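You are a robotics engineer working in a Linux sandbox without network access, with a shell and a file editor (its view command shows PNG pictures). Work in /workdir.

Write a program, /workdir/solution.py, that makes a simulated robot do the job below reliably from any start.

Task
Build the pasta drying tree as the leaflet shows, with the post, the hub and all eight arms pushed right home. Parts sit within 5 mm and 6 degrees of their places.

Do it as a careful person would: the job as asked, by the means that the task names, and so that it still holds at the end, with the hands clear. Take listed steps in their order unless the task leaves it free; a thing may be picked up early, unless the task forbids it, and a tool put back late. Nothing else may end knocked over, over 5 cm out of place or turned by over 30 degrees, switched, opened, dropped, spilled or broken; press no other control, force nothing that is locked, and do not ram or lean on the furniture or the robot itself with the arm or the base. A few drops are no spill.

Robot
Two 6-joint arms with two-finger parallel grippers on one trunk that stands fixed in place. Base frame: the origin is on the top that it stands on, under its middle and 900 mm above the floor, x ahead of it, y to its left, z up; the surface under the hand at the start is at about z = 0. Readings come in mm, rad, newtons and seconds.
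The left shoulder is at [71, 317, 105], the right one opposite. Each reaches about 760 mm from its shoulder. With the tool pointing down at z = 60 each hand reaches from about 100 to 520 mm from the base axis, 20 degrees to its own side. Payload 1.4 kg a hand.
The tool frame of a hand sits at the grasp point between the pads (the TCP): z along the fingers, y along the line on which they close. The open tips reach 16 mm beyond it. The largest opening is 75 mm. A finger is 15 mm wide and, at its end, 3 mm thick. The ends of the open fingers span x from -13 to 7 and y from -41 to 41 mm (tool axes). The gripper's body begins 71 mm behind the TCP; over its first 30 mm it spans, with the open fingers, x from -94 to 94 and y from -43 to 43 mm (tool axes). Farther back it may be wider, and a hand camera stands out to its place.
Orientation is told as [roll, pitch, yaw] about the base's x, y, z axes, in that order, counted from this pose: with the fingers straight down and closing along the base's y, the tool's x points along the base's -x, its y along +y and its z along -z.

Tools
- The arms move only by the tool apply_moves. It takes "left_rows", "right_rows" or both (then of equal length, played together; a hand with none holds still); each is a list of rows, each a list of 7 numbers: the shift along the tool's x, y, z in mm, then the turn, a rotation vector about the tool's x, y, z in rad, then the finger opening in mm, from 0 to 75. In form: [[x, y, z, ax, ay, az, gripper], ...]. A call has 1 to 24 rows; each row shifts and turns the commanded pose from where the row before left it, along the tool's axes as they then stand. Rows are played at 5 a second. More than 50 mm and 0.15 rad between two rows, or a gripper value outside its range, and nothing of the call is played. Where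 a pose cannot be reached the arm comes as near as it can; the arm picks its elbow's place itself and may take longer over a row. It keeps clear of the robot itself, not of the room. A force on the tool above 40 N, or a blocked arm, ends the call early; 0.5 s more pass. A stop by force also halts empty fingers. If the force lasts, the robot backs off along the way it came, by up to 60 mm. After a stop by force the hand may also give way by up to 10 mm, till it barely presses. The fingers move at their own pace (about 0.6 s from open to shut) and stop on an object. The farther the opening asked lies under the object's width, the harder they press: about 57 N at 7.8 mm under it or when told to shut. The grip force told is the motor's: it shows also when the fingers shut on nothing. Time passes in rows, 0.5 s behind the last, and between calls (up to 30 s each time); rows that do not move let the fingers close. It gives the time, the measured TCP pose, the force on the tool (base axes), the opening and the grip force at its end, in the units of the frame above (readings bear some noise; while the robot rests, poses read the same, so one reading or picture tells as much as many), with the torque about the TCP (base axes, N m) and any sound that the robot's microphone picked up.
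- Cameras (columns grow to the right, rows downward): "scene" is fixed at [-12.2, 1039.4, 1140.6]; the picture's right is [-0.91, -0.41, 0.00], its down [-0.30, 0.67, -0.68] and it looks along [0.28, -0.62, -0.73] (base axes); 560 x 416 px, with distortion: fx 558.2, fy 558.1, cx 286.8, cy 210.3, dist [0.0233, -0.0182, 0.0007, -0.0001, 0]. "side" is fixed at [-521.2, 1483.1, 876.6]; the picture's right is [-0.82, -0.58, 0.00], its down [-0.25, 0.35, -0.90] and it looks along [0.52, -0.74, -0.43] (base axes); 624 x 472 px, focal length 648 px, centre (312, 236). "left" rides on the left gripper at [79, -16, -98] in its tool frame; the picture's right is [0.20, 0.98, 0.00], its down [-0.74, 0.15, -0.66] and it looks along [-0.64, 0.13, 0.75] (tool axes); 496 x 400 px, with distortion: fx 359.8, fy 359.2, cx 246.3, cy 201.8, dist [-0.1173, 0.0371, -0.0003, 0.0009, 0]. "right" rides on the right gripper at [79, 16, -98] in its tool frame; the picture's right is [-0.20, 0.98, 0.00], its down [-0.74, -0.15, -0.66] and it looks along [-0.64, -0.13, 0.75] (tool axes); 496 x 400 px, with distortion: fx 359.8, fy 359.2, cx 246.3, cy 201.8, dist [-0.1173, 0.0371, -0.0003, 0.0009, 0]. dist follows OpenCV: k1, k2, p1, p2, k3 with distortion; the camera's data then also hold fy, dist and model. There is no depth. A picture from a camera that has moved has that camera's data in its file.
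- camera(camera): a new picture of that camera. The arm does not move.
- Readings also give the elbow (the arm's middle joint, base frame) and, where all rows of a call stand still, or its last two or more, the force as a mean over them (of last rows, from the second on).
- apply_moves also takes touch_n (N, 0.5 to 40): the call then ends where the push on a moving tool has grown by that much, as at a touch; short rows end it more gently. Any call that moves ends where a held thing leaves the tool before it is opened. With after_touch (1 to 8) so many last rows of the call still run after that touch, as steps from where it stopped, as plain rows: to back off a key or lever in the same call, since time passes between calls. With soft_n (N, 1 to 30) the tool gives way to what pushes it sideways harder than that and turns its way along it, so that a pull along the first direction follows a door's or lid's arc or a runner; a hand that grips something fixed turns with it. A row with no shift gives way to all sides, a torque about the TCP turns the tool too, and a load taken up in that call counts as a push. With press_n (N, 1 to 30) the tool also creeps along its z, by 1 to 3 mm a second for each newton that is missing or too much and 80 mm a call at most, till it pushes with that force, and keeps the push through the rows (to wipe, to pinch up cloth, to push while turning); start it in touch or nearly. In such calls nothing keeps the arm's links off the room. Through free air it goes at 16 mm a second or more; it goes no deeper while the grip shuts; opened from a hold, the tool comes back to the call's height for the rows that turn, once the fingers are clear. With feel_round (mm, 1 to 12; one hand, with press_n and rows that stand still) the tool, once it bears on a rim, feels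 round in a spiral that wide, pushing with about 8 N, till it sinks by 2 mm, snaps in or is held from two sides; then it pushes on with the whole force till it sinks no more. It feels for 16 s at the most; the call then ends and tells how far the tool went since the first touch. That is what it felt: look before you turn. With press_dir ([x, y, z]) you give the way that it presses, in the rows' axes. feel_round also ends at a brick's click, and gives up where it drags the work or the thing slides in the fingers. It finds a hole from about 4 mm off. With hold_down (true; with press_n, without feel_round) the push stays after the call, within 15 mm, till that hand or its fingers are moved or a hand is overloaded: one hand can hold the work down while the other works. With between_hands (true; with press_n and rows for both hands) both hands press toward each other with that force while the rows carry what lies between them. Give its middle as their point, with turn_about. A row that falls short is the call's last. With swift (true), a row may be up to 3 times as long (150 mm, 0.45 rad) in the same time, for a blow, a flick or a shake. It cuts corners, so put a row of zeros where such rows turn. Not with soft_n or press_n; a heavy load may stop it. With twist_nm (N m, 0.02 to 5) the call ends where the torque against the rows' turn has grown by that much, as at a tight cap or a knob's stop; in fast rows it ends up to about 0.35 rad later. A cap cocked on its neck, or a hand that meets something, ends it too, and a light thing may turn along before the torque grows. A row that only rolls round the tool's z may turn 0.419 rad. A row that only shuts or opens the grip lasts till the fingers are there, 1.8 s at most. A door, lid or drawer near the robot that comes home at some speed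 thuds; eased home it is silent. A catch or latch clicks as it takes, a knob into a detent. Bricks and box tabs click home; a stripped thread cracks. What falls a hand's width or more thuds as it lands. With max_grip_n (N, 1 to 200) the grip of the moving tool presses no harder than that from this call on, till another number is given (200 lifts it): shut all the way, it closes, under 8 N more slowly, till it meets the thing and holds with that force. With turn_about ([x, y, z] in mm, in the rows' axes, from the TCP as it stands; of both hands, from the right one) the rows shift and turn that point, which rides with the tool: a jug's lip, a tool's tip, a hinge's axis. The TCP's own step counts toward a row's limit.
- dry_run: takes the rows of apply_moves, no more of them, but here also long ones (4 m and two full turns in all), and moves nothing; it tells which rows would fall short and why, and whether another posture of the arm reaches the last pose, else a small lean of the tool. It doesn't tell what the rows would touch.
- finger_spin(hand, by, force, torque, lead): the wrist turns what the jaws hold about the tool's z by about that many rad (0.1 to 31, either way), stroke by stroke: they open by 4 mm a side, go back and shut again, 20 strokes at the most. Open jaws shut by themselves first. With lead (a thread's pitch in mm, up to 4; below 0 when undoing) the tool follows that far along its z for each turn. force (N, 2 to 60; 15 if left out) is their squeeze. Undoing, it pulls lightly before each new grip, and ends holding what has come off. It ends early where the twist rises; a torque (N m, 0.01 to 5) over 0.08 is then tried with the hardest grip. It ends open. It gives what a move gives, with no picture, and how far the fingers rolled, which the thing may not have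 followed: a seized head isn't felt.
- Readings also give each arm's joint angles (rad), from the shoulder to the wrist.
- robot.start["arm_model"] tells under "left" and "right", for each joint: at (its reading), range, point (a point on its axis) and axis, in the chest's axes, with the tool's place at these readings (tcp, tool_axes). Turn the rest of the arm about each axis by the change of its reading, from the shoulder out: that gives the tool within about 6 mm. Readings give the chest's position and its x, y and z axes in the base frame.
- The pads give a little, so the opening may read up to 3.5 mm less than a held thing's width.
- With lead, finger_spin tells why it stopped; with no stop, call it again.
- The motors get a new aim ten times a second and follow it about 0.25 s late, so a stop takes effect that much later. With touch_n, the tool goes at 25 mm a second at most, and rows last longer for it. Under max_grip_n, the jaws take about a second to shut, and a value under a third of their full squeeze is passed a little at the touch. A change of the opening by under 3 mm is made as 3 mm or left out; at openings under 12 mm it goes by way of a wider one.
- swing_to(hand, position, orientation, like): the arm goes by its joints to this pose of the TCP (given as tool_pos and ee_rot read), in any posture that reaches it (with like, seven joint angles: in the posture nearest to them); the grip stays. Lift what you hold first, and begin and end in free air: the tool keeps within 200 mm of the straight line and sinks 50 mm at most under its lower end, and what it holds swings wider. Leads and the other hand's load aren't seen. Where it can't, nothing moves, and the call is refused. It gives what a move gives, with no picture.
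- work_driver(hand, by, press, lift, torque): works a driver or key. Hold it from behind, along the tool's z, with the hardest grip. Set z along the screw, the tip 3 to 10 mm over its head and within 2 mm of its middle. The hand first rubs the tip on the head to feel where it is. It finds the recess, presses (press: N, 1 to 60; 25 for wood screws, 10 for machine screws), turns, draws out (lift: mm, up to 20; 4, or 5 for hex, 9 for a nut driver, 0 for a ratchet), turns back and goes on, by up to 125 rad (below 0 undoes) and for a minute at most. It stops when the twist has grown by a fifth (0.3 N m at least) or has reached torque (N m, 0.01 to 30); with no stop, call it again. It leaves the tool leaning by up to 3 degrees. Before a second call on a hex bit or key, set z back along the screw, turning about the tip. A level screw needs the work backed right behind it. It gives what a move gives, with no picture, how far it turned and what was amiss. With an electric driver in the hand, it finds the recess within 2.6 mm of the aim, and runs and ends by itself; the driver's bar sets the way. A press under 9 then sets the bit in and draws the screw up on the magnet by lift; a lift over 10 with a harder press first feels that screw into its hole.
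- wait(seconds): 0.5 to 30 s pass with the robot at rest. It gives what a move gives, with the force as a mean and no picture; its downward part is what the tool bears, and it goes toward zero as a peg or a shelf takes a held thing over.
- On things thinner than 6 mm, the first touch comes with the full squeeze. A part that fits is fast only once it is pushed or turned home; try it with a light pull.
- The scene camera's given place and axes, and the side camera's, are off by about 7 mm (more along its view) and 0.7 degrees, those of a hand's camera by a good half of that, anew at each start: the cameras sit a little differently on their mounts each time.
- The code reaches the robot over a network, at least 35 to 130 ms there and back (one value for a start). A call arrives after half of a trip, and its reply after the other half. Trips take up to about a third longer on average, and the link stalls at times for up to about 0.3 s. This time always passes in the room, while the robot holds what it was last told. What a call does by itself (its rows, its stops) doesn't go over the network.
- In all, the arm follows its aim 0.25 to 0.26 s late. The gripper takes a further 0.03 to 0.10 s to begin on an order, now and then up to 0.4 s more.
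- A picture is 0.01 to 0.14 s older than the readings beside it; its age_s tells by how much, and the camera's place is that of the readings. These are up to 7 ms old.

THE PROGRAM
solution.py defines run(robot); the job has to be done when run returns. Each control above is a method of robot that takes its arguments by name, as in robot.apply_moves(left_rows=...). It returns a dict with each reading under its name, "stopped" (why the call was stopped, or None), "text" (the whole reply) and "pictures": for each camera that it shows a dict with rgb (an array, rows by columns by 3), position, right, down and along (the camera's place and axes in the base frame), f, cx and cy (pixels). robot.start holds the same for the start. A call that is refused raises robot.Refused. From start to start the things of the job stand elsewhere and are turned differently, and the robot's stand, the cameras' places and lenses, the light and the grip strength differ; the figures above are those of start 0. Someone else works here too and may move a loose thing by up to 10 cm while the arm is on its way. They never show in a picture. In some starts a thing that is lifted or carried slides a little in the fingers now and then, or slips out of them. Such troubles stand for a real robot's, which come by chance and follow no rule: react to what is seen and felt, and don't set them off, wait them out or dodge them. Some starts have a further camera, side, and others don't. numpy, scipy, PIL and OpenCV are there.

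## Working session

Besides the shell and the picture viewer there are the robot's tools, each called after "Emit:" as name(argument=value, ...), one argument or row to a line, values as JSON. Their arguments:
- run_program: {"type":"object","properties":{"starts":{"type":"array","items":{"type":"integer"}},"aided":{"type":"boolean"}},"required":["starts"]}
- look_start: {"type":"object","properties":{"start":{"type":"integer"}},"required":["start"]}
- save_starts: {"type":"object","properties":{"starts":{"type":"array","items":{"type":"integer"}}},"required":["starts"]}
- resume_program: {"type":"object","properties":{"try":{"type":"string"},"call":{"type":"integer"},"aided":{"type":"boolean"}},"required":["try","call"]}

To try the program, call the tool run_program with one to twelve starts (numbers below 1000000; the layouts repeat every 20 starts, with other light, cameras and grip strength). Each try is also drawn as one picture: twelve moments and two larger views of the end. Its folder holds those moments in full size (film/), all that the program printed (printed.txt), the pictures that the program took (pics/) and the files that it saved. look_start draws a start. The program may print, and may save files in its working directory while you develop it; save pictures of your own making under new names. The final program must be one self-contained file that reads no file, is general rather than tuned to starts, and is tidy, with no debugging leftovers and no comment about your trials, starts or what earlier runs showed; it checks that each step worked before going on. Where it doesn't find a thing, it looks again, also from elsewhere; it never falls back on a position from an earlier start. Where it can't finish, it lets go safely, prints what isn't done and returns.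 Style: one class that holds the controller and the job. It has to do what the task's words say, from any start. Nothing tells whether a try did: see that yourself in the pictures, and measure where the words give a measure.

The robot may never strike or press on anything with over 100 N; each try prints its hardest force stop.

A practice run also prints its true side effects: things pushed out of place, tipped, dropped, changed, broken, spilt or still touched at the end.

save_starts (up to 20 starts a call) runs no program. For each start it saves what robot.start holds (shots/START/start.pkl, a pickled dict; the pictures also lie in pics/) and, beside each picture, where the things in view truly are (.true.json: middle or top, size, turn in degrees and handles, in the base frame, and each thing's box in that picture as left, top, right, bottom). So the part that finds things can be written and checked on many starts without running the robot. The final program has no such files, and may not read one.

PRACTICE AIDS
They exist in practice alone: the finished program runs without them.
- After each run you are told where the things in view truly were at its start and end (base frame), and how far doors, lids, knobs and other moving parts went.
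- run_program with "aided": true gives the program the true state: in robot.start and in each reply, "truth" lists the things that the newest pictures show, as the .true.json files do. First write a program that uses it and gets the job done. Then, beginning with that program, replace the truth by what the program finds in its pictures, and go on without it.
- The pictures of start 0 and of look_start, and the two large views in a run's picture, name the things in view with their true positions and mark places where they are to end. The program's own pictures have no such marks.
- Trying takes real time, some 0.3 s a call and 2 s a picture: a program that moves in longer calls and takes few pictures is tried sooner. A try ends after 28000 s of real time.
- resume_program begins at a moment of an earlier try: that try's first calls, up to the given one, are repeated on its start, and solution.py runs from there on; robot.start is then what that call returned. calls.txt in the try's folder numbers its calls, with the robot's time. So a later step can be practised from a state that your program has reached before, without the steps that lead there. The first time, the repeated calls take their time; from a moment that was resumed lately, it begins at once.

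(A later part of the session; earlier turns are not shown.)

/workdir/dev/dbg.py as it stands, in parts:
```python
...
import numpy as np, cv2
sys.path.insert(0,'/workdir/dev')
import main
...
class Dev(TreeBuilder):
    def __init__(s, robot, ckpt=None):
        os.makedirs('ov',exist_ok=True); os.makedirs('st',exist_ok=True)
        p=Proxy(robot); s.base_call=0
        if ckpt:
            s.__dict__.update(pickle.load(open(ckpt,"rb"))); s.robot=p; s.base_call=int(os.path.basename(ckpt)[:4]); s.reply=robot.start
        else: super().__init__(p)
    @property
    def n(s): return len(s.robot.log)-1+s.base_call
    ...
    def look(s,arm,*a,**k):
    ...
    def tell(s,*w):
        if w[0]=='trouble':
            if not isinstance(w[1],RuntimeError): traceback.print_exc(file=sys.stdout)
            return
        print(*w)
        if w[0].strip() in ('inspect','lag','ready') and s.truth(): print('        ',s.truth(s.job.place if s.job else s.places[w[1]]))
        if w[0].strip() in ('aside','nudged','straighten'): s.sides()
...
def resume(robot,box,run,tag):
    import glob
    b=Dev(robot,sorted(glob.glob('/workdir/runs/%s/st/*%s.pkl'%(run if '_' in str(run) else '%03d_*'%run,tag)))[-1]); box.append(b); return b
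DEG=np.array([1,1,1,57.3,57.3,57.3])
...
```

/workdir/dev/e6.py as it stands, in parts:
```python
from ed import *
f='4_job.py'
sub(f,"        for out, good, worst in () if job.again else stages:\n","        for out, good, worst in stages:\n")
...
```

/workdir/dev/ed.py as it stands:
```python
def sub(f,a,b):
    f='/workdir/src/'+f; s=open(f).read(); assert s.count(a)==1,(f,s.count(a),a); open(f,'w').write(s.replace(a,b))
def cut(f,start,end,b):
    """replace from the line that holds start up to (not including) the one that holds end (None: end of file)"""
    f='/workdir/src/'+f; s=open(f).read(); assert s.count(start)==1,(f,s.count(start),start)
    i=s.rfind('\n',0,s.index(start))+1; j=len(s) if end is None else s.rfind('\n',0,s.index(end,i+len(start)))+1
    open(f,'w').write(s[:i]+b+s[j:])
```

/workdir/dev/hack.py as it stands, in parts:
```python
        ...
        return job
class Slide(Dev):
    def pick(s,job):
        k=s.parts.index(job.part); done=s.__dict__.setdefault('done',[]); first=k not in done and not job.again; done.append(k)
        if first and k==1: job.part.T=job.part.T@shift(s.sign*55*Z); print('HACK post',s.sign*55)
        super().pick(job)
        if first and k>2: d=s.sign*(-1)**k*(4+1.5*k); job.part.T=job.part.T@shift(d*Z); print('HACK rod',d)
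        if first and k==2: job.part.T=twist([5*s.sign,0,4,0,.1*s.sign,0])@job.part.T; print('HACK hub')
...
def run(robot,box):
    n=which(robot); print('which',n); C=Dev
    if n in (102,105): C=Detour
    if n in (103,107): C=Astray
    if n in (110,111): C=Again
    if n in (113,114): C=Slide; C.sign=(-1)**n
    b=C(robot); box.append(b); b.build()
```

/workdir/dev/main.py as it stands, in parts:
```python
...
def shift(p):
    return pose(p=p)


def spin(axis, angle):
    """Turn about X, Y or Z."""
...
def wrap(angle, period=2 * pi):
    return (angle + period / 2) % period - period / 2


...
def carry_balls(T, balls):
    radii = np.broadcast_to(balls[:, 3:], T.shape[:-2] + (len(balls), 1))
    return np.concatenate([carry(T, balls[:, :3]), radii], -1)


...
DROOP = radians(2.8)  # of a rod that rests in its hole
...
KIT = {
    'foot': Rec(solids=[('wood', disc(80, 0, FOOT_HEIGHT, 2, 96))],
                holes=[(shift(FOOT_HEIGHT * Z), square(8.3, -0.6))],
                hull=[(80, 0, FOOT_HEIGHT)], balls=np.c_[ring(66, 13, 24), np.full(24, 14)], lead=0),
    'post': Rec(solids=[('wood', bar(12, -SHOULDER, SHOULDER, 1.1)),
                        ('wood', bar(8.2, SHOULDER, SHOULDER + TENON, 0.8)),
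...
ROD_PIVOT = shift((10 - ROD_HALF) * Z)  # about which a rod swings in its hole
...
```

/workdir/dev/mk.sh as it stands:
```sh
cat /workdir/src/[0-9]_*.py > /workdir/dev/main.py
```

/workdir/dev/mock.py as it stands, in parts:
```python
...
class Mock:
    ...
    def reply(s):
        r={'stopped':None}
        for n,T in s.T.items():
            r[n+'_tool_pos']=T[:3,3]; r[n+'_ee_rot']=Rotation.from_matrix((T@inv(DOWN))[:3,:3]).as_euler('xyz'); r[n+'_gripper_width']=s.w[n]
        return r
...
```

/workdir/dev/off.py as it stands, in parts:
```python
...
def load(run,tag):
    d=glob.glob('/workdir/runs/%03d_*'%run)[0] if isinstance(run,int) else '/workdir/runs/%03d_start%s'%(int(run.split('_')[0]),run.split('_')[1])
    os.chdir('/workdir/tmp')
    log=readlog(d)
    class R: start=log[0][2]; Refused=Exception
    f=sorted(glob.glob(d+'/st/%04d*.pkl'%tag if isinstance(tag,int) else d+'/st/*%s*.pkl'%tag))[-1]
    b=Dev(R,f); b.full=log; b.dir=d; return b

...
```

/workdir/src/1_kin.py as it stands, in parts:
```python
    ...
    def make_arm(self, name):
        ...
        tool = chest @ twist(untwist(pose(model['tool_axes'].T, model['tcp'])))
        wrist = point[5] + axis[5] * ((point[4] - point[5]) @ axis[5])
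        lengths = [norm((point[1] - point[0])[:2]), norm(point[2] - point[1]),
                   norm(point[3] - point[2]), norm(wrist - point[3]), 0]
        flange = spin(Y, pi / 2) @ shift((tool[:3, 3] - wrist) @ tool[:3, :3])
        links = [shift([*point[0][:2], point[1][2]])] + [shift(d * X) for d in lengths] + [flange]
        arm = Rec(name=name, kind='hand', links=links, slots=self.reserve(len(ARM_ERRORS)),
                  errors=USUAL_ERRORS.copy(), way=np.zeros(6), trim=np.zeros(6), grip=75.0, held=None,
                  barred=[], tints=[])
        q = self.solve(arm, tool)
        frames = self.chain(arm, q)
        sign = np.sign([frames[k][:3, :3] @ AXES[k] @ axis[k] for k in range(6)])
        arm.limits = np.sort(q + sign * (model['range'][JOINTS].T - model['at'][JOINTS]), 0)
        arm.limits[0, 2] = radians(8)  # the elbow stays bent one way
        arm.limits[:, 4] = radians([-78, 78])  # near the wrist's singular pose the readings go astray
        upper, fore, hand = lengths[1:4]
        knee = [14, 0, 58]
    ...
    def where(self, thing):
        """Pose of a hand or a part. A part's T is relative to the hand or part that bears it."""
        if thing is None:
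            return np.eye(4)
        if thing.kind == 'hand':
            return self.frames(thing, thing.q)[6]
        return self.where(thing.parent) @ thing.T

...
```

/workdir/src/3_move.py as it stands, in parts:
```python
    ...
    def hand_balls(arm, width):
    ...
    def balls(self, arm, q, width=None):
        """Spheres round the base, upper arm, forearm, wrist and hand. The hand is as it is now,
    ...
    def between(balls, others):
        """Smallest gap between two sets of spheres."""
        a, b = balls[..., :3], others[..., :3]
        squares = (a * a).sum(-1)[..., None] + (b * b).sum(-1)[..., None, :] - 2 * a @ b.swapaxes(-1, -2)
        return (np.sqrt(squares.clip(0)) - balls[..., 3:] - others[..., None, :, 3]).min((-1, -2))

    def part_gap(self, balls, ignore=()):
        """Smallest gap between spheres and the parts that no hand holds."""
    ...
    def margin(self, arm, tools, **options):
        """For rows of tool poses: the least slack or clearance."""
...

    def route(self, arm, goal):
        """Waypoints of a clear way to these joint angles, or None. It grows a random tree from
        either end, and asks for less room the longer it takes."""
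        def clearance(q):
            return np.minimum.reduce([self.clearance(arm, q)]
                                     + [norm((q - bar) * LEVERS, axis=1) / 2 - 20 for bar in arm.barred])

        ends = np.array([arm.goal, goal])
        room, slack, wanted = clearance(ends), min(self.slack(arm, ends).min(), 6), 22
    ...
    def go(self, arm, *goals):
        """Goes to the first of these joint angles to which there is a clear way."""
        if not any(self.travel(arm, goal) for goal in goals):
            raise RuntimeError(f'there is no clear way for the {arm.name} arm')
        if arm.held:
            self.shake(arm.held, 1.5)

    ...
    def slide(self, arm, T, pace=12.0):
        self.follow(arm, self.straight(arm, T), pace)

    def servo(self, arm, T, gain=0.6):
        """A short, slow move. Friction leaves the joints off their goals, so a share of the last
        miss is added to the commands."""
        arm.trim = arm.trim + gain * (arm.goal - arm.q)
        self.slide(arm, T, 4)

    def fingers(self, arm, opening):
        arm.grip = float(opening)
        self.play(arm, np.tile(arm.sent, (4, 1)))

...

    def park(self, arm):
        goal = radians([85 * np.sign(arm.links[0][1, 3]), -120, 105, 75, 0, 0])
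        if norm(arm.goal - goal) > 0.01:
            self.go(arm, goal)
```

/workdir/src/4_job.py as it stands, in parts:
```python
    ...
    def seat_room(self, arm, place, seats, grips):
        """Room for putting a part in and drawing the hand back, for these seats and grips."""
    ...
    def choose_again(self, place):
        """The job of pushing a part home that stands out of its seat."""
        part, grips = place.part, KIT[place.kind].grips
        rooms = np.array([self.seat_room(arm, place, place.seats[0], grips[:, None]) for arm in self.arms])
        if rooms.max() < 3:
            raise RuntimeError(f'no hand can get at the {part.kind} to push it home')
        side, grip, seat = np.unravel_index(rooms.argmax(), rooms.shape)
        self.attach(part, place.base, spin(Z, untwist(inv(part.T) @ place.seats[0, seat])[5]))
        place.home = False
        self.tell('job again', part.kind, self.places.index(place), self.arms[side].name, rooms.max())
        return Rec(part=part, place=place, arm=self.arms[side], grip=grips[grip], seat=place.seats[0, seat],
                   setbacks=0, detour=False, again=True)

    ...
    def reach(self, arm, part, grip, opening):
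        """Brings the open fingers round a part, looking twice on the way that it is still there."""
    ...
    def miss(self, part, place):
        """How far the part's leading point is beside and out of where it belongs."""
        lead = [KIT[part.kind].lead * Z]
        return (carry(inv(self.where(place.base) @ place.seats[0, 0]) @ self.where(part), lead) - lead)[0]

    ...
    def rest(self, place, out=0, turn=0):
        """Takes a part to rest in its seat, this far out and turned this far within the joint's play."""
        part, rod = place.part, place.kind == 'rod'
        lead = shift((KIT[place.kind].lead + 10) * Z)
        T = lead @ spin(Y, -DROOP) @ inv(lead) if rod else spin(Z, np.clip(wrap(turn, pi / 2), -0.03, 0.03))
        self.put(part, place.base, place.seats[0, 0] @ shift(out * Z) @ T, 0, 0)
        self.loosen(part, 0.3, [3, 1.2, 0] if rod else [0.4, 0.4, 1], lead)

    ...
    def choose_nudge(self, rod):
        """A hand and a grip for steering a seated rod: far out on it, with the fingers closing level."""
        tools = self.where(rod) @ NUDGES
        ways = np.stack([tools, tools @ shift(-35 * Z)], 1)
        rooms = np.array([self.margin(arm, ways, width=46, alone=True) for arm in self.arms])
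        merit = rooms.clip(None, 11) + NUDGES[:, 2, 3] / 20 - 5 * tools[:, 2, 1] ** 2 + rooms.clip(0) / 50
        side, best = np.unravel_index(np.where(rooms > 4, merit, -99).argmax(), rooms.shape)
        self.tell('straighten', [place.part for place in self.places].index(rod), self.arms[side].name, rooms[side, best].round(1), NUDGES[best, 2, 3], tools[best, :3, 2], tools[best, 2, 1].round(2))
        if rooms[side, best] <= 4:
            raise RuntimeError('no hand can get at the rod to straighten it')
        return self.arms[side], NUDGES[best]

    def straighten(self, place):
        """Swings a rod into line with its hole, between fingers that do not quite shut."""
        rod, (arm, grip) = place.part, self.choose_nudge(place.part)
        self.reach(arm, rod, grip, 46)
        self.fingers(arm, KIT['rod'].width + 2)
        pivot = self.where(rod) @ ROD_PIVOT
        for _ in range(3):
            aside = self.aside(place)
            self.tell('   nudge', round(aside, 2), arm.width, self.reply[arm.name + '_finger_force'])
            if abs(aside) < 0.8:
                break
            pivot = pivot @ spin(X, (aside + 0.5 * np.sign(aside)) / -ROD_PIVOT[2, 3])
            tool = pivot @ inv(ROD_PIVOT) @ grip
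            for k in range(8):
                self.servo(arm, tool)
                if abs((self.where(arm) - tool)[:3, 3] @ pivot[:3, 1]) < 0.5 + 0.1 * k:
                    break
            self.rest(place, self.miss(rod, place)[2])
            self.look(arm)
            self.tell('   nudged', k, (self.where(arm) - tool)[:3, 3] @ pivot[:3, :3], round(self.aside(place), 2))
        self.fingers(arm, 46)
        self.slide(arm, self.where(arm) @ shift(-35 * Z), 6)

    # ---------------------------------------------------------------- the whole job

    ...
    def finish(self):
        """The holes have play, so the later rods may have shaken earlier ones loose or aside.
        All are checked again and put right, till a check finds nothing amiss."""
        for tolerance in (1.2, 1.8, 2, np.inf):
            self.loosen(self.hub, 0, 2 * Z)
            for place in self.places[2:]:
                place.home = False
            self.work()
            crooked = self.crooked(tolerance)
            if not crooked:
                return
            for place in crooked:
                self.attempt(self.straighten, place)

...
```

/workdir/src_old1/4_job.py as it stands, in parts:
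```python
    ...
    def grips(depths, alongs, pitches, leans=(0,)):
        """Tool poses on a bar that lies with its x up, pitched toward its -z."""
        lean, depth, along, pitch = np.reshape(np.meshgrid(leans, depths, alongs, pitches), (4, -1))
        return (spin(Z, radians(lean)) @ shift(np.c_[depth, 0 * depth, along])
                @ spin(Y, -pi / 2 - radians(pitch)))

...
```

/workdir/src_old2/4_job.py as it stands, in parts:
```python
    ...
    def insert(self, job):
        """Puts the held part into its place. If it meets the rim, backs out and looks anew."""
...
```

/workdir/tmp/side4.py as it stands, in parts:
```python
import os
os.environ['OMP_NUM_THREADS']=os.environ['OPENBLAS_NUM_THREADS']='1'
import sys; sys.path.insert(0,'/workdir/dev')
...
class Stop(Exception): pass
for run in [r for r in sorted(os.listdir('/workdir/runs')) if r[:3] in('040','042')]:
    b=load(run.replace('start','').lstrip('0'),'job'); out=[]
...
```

```bash
cd /workdir/dev; python - <<'E'
from ed import *
cut('3_move.py','    def park(self, arm):',None,'''    def park(self, arm):
        if norm(arm.goal - arm.parking) > 0.01:
            self.go(arm, arm.parking)
''')
sub('1_kin.py',"barred=[], tints=[])","barred=[], tints=[], parking=radians([85 * np.sign(point[0][1]), -120, 105, 75, 0, 0]))")
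sub('3_move.py',"""    def route(self, arm, goal):""",'''    def elbow_room(self, arm, tools):
        """Room between a hand, at these tool poses and drawn back from them, and the other arm when parked."""
        other, hand = self.other(arm), self.hand_balls(arm, 46)
        elbow = np.vstack(self.balls(other, other.parking, 75)[1:3])
        return self.between(carry_balls(tools, np.vstack([hand, hand - [0, 0, 35, 0]])), elbow) - 15

    def route(self, arm, goal):''')
sub('4_job.py',"""        rooms = np.array([self.seat_room(arm, place, place.seats[0], grips[:, None]) for arm in self.arms])
""","""        tools = self.where(place.base) @ place.seats[0] @ grips[:, None]
        rooms = np.array([np.minimum(self.seat_room(arm, place, place.seats[0], grips[:, None]),
                                     self.elbow_room(arm, tools)) for arm in self.arms])
""")
sub('4_job.py',"""        rooms = np.array([self.margin(arm, ways, width=46, alone=True) for arm in self.arms])
""","""        rooms = np.array([np.minimum(self.margin(arm, ways, width=46, alone=True), self.elbow_room(arm, tools))
                          for arm in self.arms])
""")
cut('4_job.py','    def straighten(self, place):','    # ---------------------------------------------------------------- the whole job','''    def steer(self, arm, place, grip):
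        """With the fingers close round a seated rod, swings it till it is seen in line with its hole."""
        rod = place.part
        pivot = self.where(rod) @ ROD_PIVOT
        for tries in range(3):
            aside = self.aside(place)
            self.tell('   nudge', round(aside, 2), arm.width, self.reply[arm.name + '_finger_force'])
            if abs(aside) < 0.8 + 0.2 * (tries > 0):
                return
            gap = 0.4 * np.sign(aside) * (tries == 0)
            pivot = pivot @ spin(X, (aside + gap) / norm(ROD_PIVOT[:3, 3]))
            tool = pivot @ inv(ROD_PIVOT) @ grip
            for k in range(8):
                self.servo(arm, tool)
                if abs((self.where(arm) - tool)[:3, 3] @ pivot[:3, 1]) < 0.5 + 0.1 * k:
                    break
            self.rest(place, self.miss(rod, place)[2])
            self.look(arm)
            self.tell('   nudged', k, (self.where(arm) - tool)[:3, 3] @ pivot[:3, :3], round(self.aside(place), 2))

    def straighten(self, place):
        """Brings a rod into line with its hole, between fingers that do not quite shut."""
        arm, grip = self.choose_nudge(place.part)
        self.reach(arm, place.part, grip, 46)
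        try:
            self.fingers(arm, KIT['rod'].width + 1.6)
            self.steer(arm, place, grip)
        finally:
            self.fingers(arm, 46)
            self.slide(arm, self.where(arm) @ shift(-35 * Z), 6)

''')
sub('4_job.py',"(1.2, 1.8, 2, np.inf)","(1.2, 1.7, 2, np.inf)")
sub('4_job.py',"""        lead = shift((KIT[place.kind].lead + 10) * Z)
        T = lead @ spin(Y, -DROOP) @ inv(lead) if rod else spin(Z, np.clip(wrap(turn, pi / 2), -0.03, 0.03))
""","""        lead = ROD_PIVOT if rod else shift((KIT[place.kind].lead + 10) * Z)
        T = lead @ spin(Y, -DROOP) @ inv(lead) if rod else spin(Z, np.clip(wrap(turn, pi / 2), -0.03, 0.03))
""")
E
python - <<'E'
s=open('/workdir/dev/dbg.py').read()
s=s.replace("s.reply=robot.start\n","s.reply=robot.start\n            for a in s.arms: a.__dict__.setdefault('parking',radians([85*np.sign(a.links[0][1,3]),-120,105,75,0,0]))\n")
open('/workdir/dev/dbg.py','w').write(s)
E
sh mk.sh; cd ..; sed -i "s/('040','042')/('040','042','044')/" tmp/side4.py; python tmp/side4.py; cat > tmp/side9.py <<'E'
import os
os.environ['OMP_NUM_THREADS']=os.environ['OPENBLAS_NUM_THREADS']='1'
import sys; sys.path.insert(0,'/workdir/dev')
from off import *
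for run in [r for r in sorted(os.listdir('/workdir/runs')) if r[:3] in('040','044')]:
    b=load(run.replace('start','').lstrip('0'),'job'); out=[]; b.tell=lambda *w: out.append('%s%.0f'%(w[3][0],w[4])); t=time.time()
    for pl in b.places:
        try:
            j=b.choose_again(pl)
            if pl.kind=='rod':
                own=b.part_gap(carry_balls(b.where(j.part)@j.grip,b.hand_balls(j.arm,34)[:22]),[p for p in b.parts if p is not j.part]); out[-1]+='(%.0f)'%own
        except RuntimeError: out.append('--')
    print(run,b.where(b.hub)[:2,3].round(),' '.join(out),'%.1f'%((time.time()-t)/10))
E
python tmp/side9.py
```

```text
040_start100 [368. 192.] l6/72/54/-36 l13/72/42/-24 l14/72/36/-35 l13/72/46/35 l12/55/48/-12 r13/72/41/12 r13/72/47/0 l13/20/45/35 0.2
040_start101 [361. 178.] l6/72/54/-36 l13/72/42/-24 l14/72/36/36 l13/38/46/35 l13/38/48/-12 r13/55/39/24 r13/72/47/0 l10/72/49/35 0.2
040_start102 [369. 188.] l6/72/54/-36 l13/72/42/-24 l14/72/36/35 l13/55/46/35 l12/55/51/-24 r13/72/41/12 r13/72/47/0 l13/20/45/35 0.1
040_start103 [370. 199.] l6/72/54/-36 l13/72/42/-24 l14/72/36/-35 l11/72/42/35 l13/55/48/-12 r12/72/41/12 r13/72/47/0 l10/72/49/35 0.1
040_start104 [382. 188.] l13/-20/37/-12 l13/72/42/-24 l14/72/36/-35 l13/72/42/35 l13/55/48/-12 r13/72/47/0 r13/72/47/0 l13/20/45/36 0.2
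040_start106 [354. 173.] l13/-20/37/-12 l13/72/42/-24 l14/72/36/-35 l11/72/46/35 l12/38/45/-24 r13/72/39/24 r13/72/47/0 l13/20/45/35 0.1
040_start122 [367. 205.] l6/72/54/-36 l13/72/42/-24 l14/72/36/35 l13/55/46/35 l13/38/48/-12 r13/72/41/12 r13/72/47/0 l13/20/45/35 0.2
040_start62 [373. 182.] l6/72/54/-35 l13/72/42/-24 l14/72/36/-35 l12/72/46/36 l13/55/51/-24 r13/72/42/12 r13/72/48/0 l13/20/45/36 0.2
042_start102 [378. 191.] l6/72/54/-36 l13/72/42/-24 l14/72/36/35 l12/72/46/35 l13/55/48/-12 r13/72/41/12 r13/72/47/0 l13/20/45/35 0.2
042_start103 [335. 222.] l13/-20/37/-12 l13/72/42/-24 l14/72/36/36 l12/38/46/36 l10/20/48/-12 r13/72/39/24 r13/72/48/-12 l13/20/45/36 0.2
042_start105 [371. 191.] l13/-20/37/-12 l13/72/42/-24 l14/72/36/-35 l13/72/42/35 l13/55/48/-12 r13/72/41/12 r13/72/47/0 l13/20/45/35 0.2
042_start107 [378. 194.] l13/-20/37/-12 l13/72/42/-24 l10/72/42/-24 l13/72/42/35 l13/55/48/-12 r13/72/41/12 r13/72/47/-0 l13/20/45/35 0.2
042_start110 [383. 192.] l10/-20/42/-24 l13/72/42/-24 l11/72/42/-24 l13/72/42/35 l13/55/48/-12 r11/72/47/0 r13/72/47/0 l13/20/45/35 0.2
042_start111 [372. 190.] l6/72/54/-36 l13/72/42/-24 l14/72/36/-36 l13/55/42/35 l12/55/48/-12 r13/72/39/24 r13/72/47/0 l10/72/49/35 0.2
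042_start113 [375. 194.] l6/72/54/-36 l13/72/42/-24 l14/72/36/-35 l12/72/42/35 l13/55/48/-12 r13/72/41/12 r13/72/47/0 l13/20/45/35 0.2
042_start114 [374. 190.] l10/-20/42/-24 l13/72/45/-36 l12/72/42/-24 l12/72/42/35 l11/55/47/-0 r12/72/39/24 r13/72/47/0 l10/72/49/35 0.1
044_start101 [365. 176.] l11/-20/37/-12 l13/72/42/-24 l14/72/36/35 l13/38/51/24 l13/38/51/-24 r13/72/40/0 r13/72/48/-12 l11/-20/37/12 0.2
044_start106 [374. 149.] l6/72/54/-35 l13/72/42/-24 l14/72/36/-36 l13/72/46/36 l12/72/51/-24 r13/72/47/0 r13/72/47/-0 l11/-20/37/12 0.1
044_start108 [379. 198.] l10/-20/42/-24 l10/72/42/-24 l14/72/36/35 l12/72/42/35 l13/55/48/-12 r13/72/41/12 r13/72/47/0 l9/72/49/35 0.2
044_start111 [369. 194.] l6/72/54/-36 l13/72/42/-24 l14/72/36/35 l13/55/46/35 l10/55/48/-12 r11/72/41/12 r13/72/47/0 l10/72/49/35 0.2
040_start100 [368. 192.] -- l15 r8(70) l22(64) l37(36) l37(1) l29(36) l37(55) r48(46) r31(15) 0.9
040_start101 [361. 178.] -- l15 r7(67) l22(64) l37(61) l36(13) l23(24) l33(55) r57(46) r55(27) 0.8
040_start102 [369. 188.] -- l15 r4(70) l22(64) l39(49) l35(1) l28(36) l37(55) r49(46) r32(49) 0.8
040_start103 [370. 199.] -- l15 r5(64) l16(65) l39(49) l40(1) l27(24) l37(55) r47(46) r30(49) 0.9
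040_start104 [382. 188.] -- l15 r4(70) l22(64) l41(55) l37(13) l32(36) r37(44) r46(46) r29(15) 0.8
040_start106 [354. 173.] -- l15 l6(64) l24(64) l42(49) l29(-10) l26(36) r32(36) r53(46) r46(44) 0.8
040_start122 [367. 205.] -- l15 r11(70) l20(64) l41(49) l39(1) l25(24) l36(55) r47(46) r38(22) 0.9
040_start62 [373. 182.] -- l15 r5(70) l22(64) l36(36) l36(1) l29(36) l37(55) r53(46) r32(6) 0.9
044_start101 [365. 176.] -- l15 l6(64) l24(64) l40(36) l26(36) l27(36) r43(16) r47(46) r30(44) 0.7
044_start106 [374. 149.] -- l15 r4(70) l24(64) l50(44) l32(36) l33(36) r48(16) r55(46) r36(36) 0.8
044_start108 [379. 198.] -- l15 -- l16(65) l39(49) l42(13) l28(36) l39(49) r48(46) r20(67) 0.8
044_start111 [369. 194.] -- l15 r4(64) l22(64) l38(49) l36(1) l27(36) l37(55) r48(46) r38(36) 0.8
```

```bash
cd /workdir/dev; python - <<'E'
from ed import *
cut('4_job.py',"        part, grips = place.part, KIT[place.kind].grips\n        tools","        tools = self.where(place.base) @ place.seats[0]",'''        part, kit, hand = place.part, KIT[place.kind], self.hand_balls(self.left, 46)
        grips = kit.grips[self.between(carry_balls(kit.grips, hand[hand[:, 2] < -70]), kit.balls) > 7]
''')
s=open('hack.py').read()
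s=s.replace("class Slide(Dev):","""class Late(Dev):
    def inspect(s,places):
        job=super().inspect(places); todo=s.__dict__.setdefault('todo',list(s.late))
        if not job and todo and all(p.home for p in s.places):
            k=todo.pop(0); print('HACK late',k); s.places[k].home=False; return s.choose_again(s.places[k])
        return job
class Slide(Dev):""").replace("    b=C(robot)","    if n in (115,116,117,118): C=Late; C.late={115:(2,5,6),116:(6,9,1),117:(3,4,7),118:(8,6,2)}[n]\n    b=C(robot)")
open('hack.py','w').write(s)
E
sh mk.sh; cd ..; grep -n -A14 "def choose_again" src/4_job.py; python tmp/side9.py; cp dev/hack.py solution.py
```

```text
174:    def choose_again(self, place):
175-        """The job of pushing a part home that stands out of its seat."""
176-        part, grips = place.part, KIT[place.kind].grips
177-        tools = self.where(place.base) @ place.seats[0] @ grips[:, None]
178-        rooms = np.array([np.minimum(self.seat_room(arm, place, place.seats[0], grips[:, None]),
179-                                     self.elbow_room(arm, tools)) for arm in self.arms])
180-        if rooms.max() < 3:
181-            raise RuntimeError(f'no hand can get at the {part.kind} to push it home')
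182-        side, grip, seat = np.unravel_index(rooms.argmax(), rooms.shape)
183-        self.attach(part, place.base, spin(Z, untwist(inv(part.T) @ place.seats[0, seat])[5]))
184-        place.home = False
185-        self.tell('job again', part.kind, self.places.index(place), self.arms[side].name, rooms.max())
186-        return Rec(part=part, place=place, arm=self.arms[side], grip=grips[grip], seat=place.seats[0, seat],
187-                   setbacks=0, detour=False, again=True)
188-
040_start100 [368. 192.] -- l15 r8(70) l22(64) l37(36) l37(1) l29(36) l37(55) r48(46) r31(15) 0.8
040_start101 [361. 178.] -- l15 r7(67) l22(64) l37(61) l36(13) l23(24) l33(55) r57(46) r55(27) 0.7
040_start102 [369. 188.] -- l15 r4(70) l22(64) l39(49) l35(1) l28(36) l37(55) r49(46) r32(49) 0.7
040_start103 [370. 199.] -- l15 r5(64) l16(65) l39(49) l40(1) l27(24) l37(55) r47(46) r30(49) 0.8
040_start104 [382. 188.] -- l15 r4(70) l22(64) l41(55) l37(13) l32(36) r37(44) r46(46) r29(15) 0.7
040_start106 [354. 173.] -- l15 l6(64) l24(64) l42(49) l29(-10) l26(36) r32(36) r53(46) r46(44) 0.8
040_start122 [367. 205.] -- l15 r11(70) l20(64) l41(49) l39(1) l25(24) l36(55) r47(46) r38(22) 0.8
040_start62 [373. 182.] -- l15 r5(70) l22(64) l36(36) l36(1) l29(36) l37(55) r53(46) r32(6) 0.7
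044_start101 [365. 176.] -- l15 l6(64) l24(64) l40(36) l26(36) l27(36) r43(16) r47(46) r30(44) 0.8
044_start106 [374. 149.] -- l15 r4(70) l24(64) l50(44) l32(36) l33(36) r48(16) r55(46) r36(36) 0.8
044_start108 [379. 198.] -- l15 -- l16(65) l39(49) l42(13) l28(36) l39(49) r48(46) r20(67) 0.8
044_start111 [369. 194.] -- l15 r4(64) l22(64) l38(49) l36(1) l27(36) l37(55) r48(46) r38(36) 0.8
Traceback (most recent call last):
  File "<stdin>", line 2, in <module>
  File "/workdir/dev/ed.py", line 6, in cut
    i=s.rfind('\n',0,s.index(start))+1; j=len(s) if end is None else s.rfind('\n',0,s.index(end,i+len(start)))+1
                                                                                    ~~~~~~~^^^^^^^^^^^^^^^^^^
ValueError: substring not found
```

Emit:
run_program(
  starts=[103,110,115,116,117,118],
  aided=true,
)

```text
start 103: the program ran to its end; ended at 1763 s after 1041 calls; force stops 0; side effects: none; picture: runs/045_start103/film.png
truly, at the start (base frame, mm): drying tree post middle [360.0, 120.0, 20.0], turned -90.0 degrees; drying tree hub middle [387.0, 424.0, 38.0], turned -157.0 degrees; drying arm middle [420.0, 494.0, 24.0], turned -90.0 degrees; drying arm middle [420.0, 538.0, 24.0], turned -90.0 degrees; drying arm middle [420.0, 582.0, 24.0], turned -90.0 degrees; drying arm middle [420.0, 626.0, 24.0], turned -90.0 degrees; drying arm middle [420.0, 44.0, 24.0], turned -90.0 degrees; drying arm middle [420.0, 0.0, 24.0], turned -90.0 degrees; drying arm middle [420.0, -44.0, 24.0], turned -90.0 degrees; drying arm middle [420.0, -88.0, 24.0], turned -90.0 degrees; pasta dough piece middle [320.0, -310.0, 8.0], turned 100.0 degrees; salad spinner lid middle [658.0, -170.0, 143.0], turned to -0.0 degrees (shut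 0.0, open 100.0); spinner basket middle [660.0, -170.0, 57.0], turned to 0.0 degrees (shut 0.0, open 360.0); salad spinner middle [669.0, -170.0, 70.0], turned -90.0 degrees; salad spinner crank middle [707.0, -170.0, 184.0], turned to 0.0 degrees (shut 0.0, open 360.0); bean cup middle [289.0, 849.0, 35.0], turned 120.0 degrees
truly, at the end (base frame, mm): drying tree post middle [392.0, 200.0, 144.0], turned 172.0 degrees; drying tree hub middle [392.0, 200.0, 284.0], turned 172.0 degrees; drying arm middle [474.0, 262.0, 277.0], turned -56.0 degrees; drying arm middle [329.0, 282.0, 277.0], turned -150.0 degrees; drying arm middle [308.0, 139.0, 277.0], turned -51.0 degrees; drying arm middle [290.0, 214.0, 277.0], turned -99.0 degrees; drying arm middle [407.0, 302.0, 277.0], turned 15.0 degrees; drying arm middle [378.0, 98.0, 277.0], turned -4.0 degrees; drying arm middle [494.0, 186.0, 277.0], turned -121.0 degrees; drying arm middle [453.0, 117.0, 277.0], turned 40.0 degrees; pasta dough piece middle [320.0, -310.0, 8.0], turned 100.0 degrees; green pastry board middle [365.0, 270.0, 12.0], turned -90.0 degrees
truly, parts that move: salad spinner lid turns from 0 (shut) to 100 (open) degrees: -0 at the start, -0 to -0 on the way, -0 at the end; spinner basket turns from 0 (shut) to 360 (open) degrees: 0 at the start, 0 to 0 on the way, 0 at the end; salad spinner crank turns from 0 (shut) to 360 (open) degrees: 0 at the start, 0 to 0 on the way, 0 at the end; west bench drawer slides from 0 (shut) to 330 (open) mm: 0 at the start, 0 to 0 on the way, 0 at the end; middle bench drawer slides from 0 (shut) to 330 (open) mm: 0 at the start, 0 to 0 on the way, 0 at the end
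real 1804 s, cpu 407 s

start 110: the program ran to its end; ended at 1896 s after 1193 calls; force stops 0; side effects: none; picture: runs/045_start110/film.png
truly, at the start (base frame, mm): drying tree post middle [360.0, 20.0, 20.0], turned -90.0 degrees; drying tree hub middle [464.0, 318.0, 38.0], turned -102.0 degrees; drying arm middle [420.0, 394.0, 24.0], turned -90.0 degrees; drying arm middle [420.0, 438.0, 24.0], turned -90.0 degrees; drying arm middle [420.0, 482.0, 24.0], turned -90.0 degrees; drying arm middle [420.0, 526.0, 24.0], turned -90.0 degrees; drying arm middle [420.0, -56.0, 24.0], turned -90.0 degrees; drying arm middle [420.0, -100.0, 24.0], turned -90.0 degrees; drying arm middle [420.0, -144.0, 24.0], turned -90.0 degrees; drying arm middle [420.0, -188.0, 24.0], turned -90.0 degrees; green pastry board middle [365.0, 170.0, 12.0], turned -90.0 degrees; drying tree foot middle [325.0, 170.0, 21.0], turned -90.0 degrees; pasta dough piece middle [320.0, -410.0, 8.0], turned 100.0 degrees; drying tree leaflet middle [640.0, 250.0, 133.0], turned -90.0 degrees; salad spinner lid middle [658.0, -270.0, 143.0], turned to -0.0 degrees (shut 0.0, open 100.0); spinner basket middle [660.0, -270.0, 57.0], turned to 0.0 degrees (shut 0.0, open 360.0)
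truly, at the end (base frame, mm): drying tree post middle [376.0, 187.0, 144.0], turned -11.0 degrees; drying tree hub middle [376.0, 187.0, 284.0], turned -101.0 degrees; drying arm middle [396.0, 288.0, 277.0], turned -14.0 degrees; drying arm middle [274.0, 208.0, 277.0], turned -99.0 degrees; drying arm middle [320.0, 273.0, 277.0], turned -154.0 degrees; drying arm middle [462.0, 244.0, 278.0], turned -59.0 degrees; drying arm middle [478.0, 168.0, 277.0], turned 103.0 degrees; drying arm middle [290.0, 129.0, 277.0], turned -64.0 degrees; drying arm middle [433.0, 101.0, 277.0], turned 36.0 degrees; drying arm middle [356.0, 86.0, 277.0], turned -8.0 degrees; pasta dough piece middle [320.0, -410.0, 8.0], turned 100.0 degrees; bean cup middle [289.0, 749.0, 35.0], turned 120.0 degrees
truly, parts that move: salad spinner lid turns from 0 (shut) to 100 (open) degrees: -0 at the start, -0 to -0 on the way, -0 at the end; spinner basket turns from 0 (shut) to 360 (open) degrees: 0 at the start, 0 to 0 on the way, 0 at the end; salad spinner crank turns from 0 (shut) to 360 (open) degrees: 0 at the start, 0 to 0 on the way, 0 at the end; middle bench drawer slides from 0 (shut) to 330 (open) mm: 0 at the start, 0 to 0 on the way, 0 at the end
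real 1918 s, cpu 411 s

start 115: the program ran to its end; ended at 1460 s after 898 calls; force stops 0; side effects: none; picture: runs/045_start115/film.png
truly, at the start (base frame, mm): drying tree post middle [360.0, 70.0, 20.0], turned -90.0 degrees; drying tree hub middle [440.0, 365.0, 38.0], turned -90.0 degrees; drying arm middle [420.0, 444.0, 24.0], turned -90.0 degrees; drying arm middle [420.0, 488.0, 24.0], turned -90.0 degrees; drying arm middle [420.0, 532.0, 24.0], turned -90.0 degrees; drying arm middle [420.0, 576.0, 24.0], turned -90.0 degrees; drying arm middle [420.0, -6.0, 24.0], turned -90.0 degrees; drying arm middle [420.0, -50.0, 24.0], turned -90.0 degrees; drying arm middle [420.0, -94.0, 24.0], turned -90.0 degrees; drying arm middle [420.0, -138.0, 24.0], turned -90.0 degrees; pasta dough piece middle [320.0, -360.0, 8.0], turned 100.0 degrees; salad spinner lid middle [658.0, -220.0, 143.0], turned to -0.0 degrees (shut 0.0, open 100.0); spinner basket middle [660.0, -220.0, 57.0], turned to 0.0 degrees (shut 0.0, open 360.0); salad spinner middle [669.0, -220.0, 70.0], turned -90.0 degrees; bean cup middle [289.0, 799.0, 35.0], turned 120.0 degrees; salad spinner crank middle [707.0, -220.0, 184.0], turned to 0.0 degrees (shut 0.0, open 360.0)
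truly, at the end (base frame, mm): drying tree post middle [365.0, 196.0, 144.0], turned 172.0 degrees; drying tree hub middle [365.0, 196.0, 284.0], turned -98.0 degrees; drying arm middle [380.0, 298.0, 277.0], turned 15.0 degrees; drying arm middle [263.0, 212.0, 277.0], turned -91.0 degrees; drying arm middle [447.0, 259.0, 277.0], turned -56.0 degrees; drying arm middle [302.0, 278.0, 278.0], turned -149.0 degrees; drying arm middle [351.0, 94.0, 277.0], turned -4.0 degrees; drying arm middle [467.0, 181.0, 277.0], turned -122.0 degrees; drying arm middle [282.0, 135.0, 278.0], turned -61.0 degrees; drying arm middle [428.0, 115.0, 277.0], turned 41.0 degrees; pasta dough piece middle [320.0, -360.0, 8.0], turned 100.0 degrees; bean cup middle [289.0, 799.0, 35.0], turned 120.0 degrees; green pastry board middle [365.0, 220.0, 12.0], turned -90.0 degrees
truly, parts that move: salad spinner lid turns from 0 (shut) to 100 (open) degrees: -0 at the start, -0 to -0 on the way, -0 at the end; spinner basket turns from 0 (shut) to 360 (open) degrees: 0 at the start, 0 to 0 on the way, 0 at the end; salad spinner crank turns from 0 (shut) to 360 (open) degrees: 0 at the start, 0 to 0 on the way, 0 at the end
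Setback: the rod does not come into line.
real 1582 s, cpu 325 s

start 116: the program ran to its end; ended at 1663 s after 1029 calls; force stops 0; side effects: none; picture: runs/045_start116/film.png
truly, at the start (base frame, mm): drying tree post middle [360.0, 120.0, 20.0], turned -90.0 degrees; drying tree hub middle [464.0, 416.0, 38.0], turned 160.0 degrees; drying arm middle [420.0, 494.0, 24.0], turned -90.0 degrees; drying arm middle [420.0, 538.0, 24.0], turned -90.0 degrees; drying arm middle [420.0, 582.0, 24.0], turned -90.0 degrees; drying arm middle [420.0, 626.0, 24.0], turned -90.0 degrees; drying arm middle [420.0, 44.0, 24.0], turned -90.0 degrees; drying arm middle [420.0, 0.0, 24.0], turned -90.0 degrees; drying arm middle [420.0, -88.0, 24.0], turned -90.0 degrees; pasta dough piece middle [320.0, -310.0, 8.0], turned 100.0 degrees; bean cup middle [289.0, 849.0, 35.0], turned 120.0 degrees; salad spinner lid middle [658.0, -170.0, 143.0], turned to -0.0 degrees (shut 0.0, open 100.0); spinner basket middle [660.0, -170.0, 57.0], turned to 0.0 degrees (shut 0.0, open 360.0); salad spinner middle [669.0, -170.0, 70.0], turned -90.0 degrees; salad spinner crank middle [707.0, -170.0, 184.0], turned to 0.0 degrees (shut 0.0, open 360.0); drying tree foot middle [325.0, 270.0, 21.0], turned -90.0 degrees
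truly, at the end (base frame, mm): drying tree post middle [381.0, 186.0, 144.0], turned 167.0 degrees; drying tree hub middle [381.0, 186.0, 284.0], turned 167.0 degrees; drying arm middle [468.0, 241.0, 277.0], turned -61.0 degrees; drying arm middle [325.0, 273.0, 277.0], turned -155.0 degrees; drying arm middle [293.0, 132.0, 277.0], turned -56.0 degrees; drying arm middle [405.0, 286.0, 277.0], turned 11.0 degrees; drying arm middle [281.0, 208.0, 277.0], turned -99.0 degrees; drying arm middle [358.0, 85.0, 277.0], turned -9.0 degrees; drying arm middle [481.0, 161.0, 277.0], turned 100.0 degrees; drying arm middle [437.0, 99.0, 277.0], turned 36.0 degrees; pasta dough piece middle [320.0, -310.0, 8.0], turned 100.0 degrees; green pastry board middle [365.0, 270.0, 12.0], turned -90.0 degrees; bean cup middle [289.0, 849.0, 35.0], turned 120.0 degrees; drying tree foot middle [381.0, 186.0, 21.0], turned -103.0 degrees
truly, parts that move: salad spinner lid turns from 0 (shut) to 100 (open) degrees: -0 at the start, -0 to -0 on the way, -0 at the end; spinner basket turns from 0 (shut) to 360 (open) degrees: 0 at the start, 0 to 0 on the way, 0 at the end; salad spinner crank turns from 0 (shut) to 360 (open) degrees: 0 at the start, 0 to 0 on the way, 0 at the end
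real 1754 s, cpu 368 s

start 117: the program ran to its end; ended at 1521 s after 937 calls; force stops 0; side effects: none; picture: runs/045_start117/film.png
truly, at the start (base frame, mm): drying tree post middle [360.0, 70.0, 20.0], turned -90.0 degrees; drying tree hub middle [489.0, 337.0, 38.0], turned 93.0 degrees; drying arm middle [420.0, 444.0, 24.0], turned -90.0 degrees; drying arm middle [420.0, 488.0, 24.0], turned -90.0 degrees; drying arm middle [420.0, 532.0, 24.0], turned -90.0 degrees; drying arm middle [420.0, 576.0, 24.0], turned -90.0 degrees; drying arm middle [420.0, -6.0, 24.0], turned -90.0 degrees; drying arm middle [420.0, -50.0, 24.0], turned -90.0 degrees; drying arm middle [420.0, -94.0, 24.0], turned -90.0 degrees; drying arm middle [420.0, -138.0, 24.0], turned -90.0 degrees; pasta dough piece middle [320.0, -360.0, 8.0], turned 100.0 degrees; bean cup middle [289.0, 799.0, 35.0], turned 120.0 degrees; salad spinner lid middle [658.0, -220.0, 143.0], turned to -0.0 degrees (shut 0.0, open 100.0); spinner basket middle [660.0, -220.0, 57.0], turned to 0.0 degrees (shut 0.0, open 360.0); salad spinner middle [669.0, -220.0, 70.0], turned -90.0 degrees; salad spinner crank middle [707.0, -220.0, 184.0], turned to 0.0 degrees (shut 0.0, open 360.0)
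truly, at the end (base frame, mm): drying tree post middle [388.0, 185.0, 144.0], turned -99.0 degrees; drying tree hub middle [389.0, 185.0, 284.0], turned 81.0 degrees; drying arm middle [472.0, 246.0, 277.0], turned -57.0 degrees; drying arm middle [406.0, 286.0, 277.0], turned 14.0 degrees; drying arm middle [287.0, 203.0, 277.0], turned -93.0 degrees; drying arm middle [329.0, 268.0, 278.0], turned -151.0 degrees; drying arm middle [373.0, 83.0, 277.0], turned -5.0 degrees; drying arm middle [490.0, 168.0, 277.0], turned -123.0 degrees; drying arm middle [305.0, 124.0, 277.0], turned -61.0 degrees; drying arm middle [449.0, 101.0, 277.0], turned 39.0 degrees; pasta dough piece middle [320.0, -360.0, 8.0], turned 100.0 degrees; bean cup middle [289.0, 799.0, 35.0], turned 120.0 degrees; green pastry board middle [365.0, 220.0, 12.0], turned -90.0 degrees
truly, parts that move: salad spinner lid turns from 0 (shut) to 100 (open) degrees: -0 at the start, -0 to -0 on the way, -0 at the end; spinner basket turns from 0 (shut) to 360 (open) degrees: 0 at the start, 0 to 0 on the way, 0 at the end; salad spinner crank turns from 0 (shut) to 360 (open) degrees: 0 at the start, 0 to 0 on the way, 0 at the end
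real 1568 s, cpu 331 s

start 118: the program ran to its end; ended at 1622 s after 1009 calls; force stops 0; side effects: none; picture: runs/045_start118/film.png
truly, at the start (base frame, mm): drying tree post middle [360.0, 120.0, 20.0], turned -90.0 degrees; drying tree hub middle [482.0, 429.0, 38.0], turned -12.0 degrees; drying arm middle [420.0, 494.0, 24.0], turned -90.0 degrees; drying arm middle [420.0, 538.0, 24.0], turned -90.0 degrees; drying arm middle [420.0, 582.0, 24.0], turned -90.0 degrees; drying arm middle [420.0, 626.0, 24.0], turned -90.0 degrees; drying arm middle [420.0, 44.0, 24.0], turned -90.0 degrees; drying arm middle [420.0, 0.0, 24.0], turned -90.0 degrees; drying arm middle [420.0, -44.0, 24.0], turned -90.0 degrees; drying arm middle [420.0, -88.0, 24.0], turned -90.0 degrees; pasta dough piece middle [320.0, -310.0, 8.0], turned 100.0 degrees; salad spinner lid middle [658.0, -170.0, 143.0], turned to -0.0 degrees (shut 0.0, open 100.0); spinner basket middle [660.0, -170.0, 57.0], turned to 0.0 degrees (shut 0.0, open 360.0); salad spinner middle [669.0, -170.0, 70.0], turned -90.0 degrees; salad spinner crank middle [707.0, -170.0, 184.0], turned to 0.0 degrees (shut 0.0, open 360.0); drying tree foot middle [325.0, 270.0, 21.0], turned -90.0 degrees
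truly, at the end (base frame, mm): drying tree post middle [383.0, 205.0, 144.0], turned -98.0 degrees; drying tree hub middle [384.0, 204.0, 284.0], turned -8.0 degrees; drying arm middle [465.0, 267.0, 277.0], turned -56.0 degrees; drying arm middle [321.0, 286.0, 277.0], turned -150.0 degrees; drying arm middle [301.0, 143.0, 277.0], turned -50.0 degrees; drying arm middle [447.0, 122.0, 277.0], turned -139.0 degrees; drying arm middle [398.0, 306.0, 277.0], turned 16.0 degrees; drying arm middle [369.0, 102.0, 277.0], turned -5.0 degrees; drying arm middle [486.0, 191.0, 277.0], turned 106.0 degrees; drying arm middle [282.0, 219.0, 277.0], turned -97.0 degrees; pasta dough piece middle [320.0, -310.0, 8.0], turned 100.0 degrees; bean cup middle [289.0, 849.0, 35.0], turned 120.0 degrees; green pastry board middle [365.0, 270.0, 12.0], turned -90.0 degrees
truly, parts that move: salad spinner lid turns from 0 (shut) to 100 (open) degrees: -0 at the start, -0 to -0 on the way, -0 at the end; spinner basket turns from 0 (shut) to 360 (open) degrees: 0 at the start, 0 to 0 on the way, 0 at the end; salad spinner crank turns from 0 (shut) to 360 (open) degrees: 0 at the start, 0 to 0 on the way, 0 at the end
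real 1740 s, cpu 357 s
```

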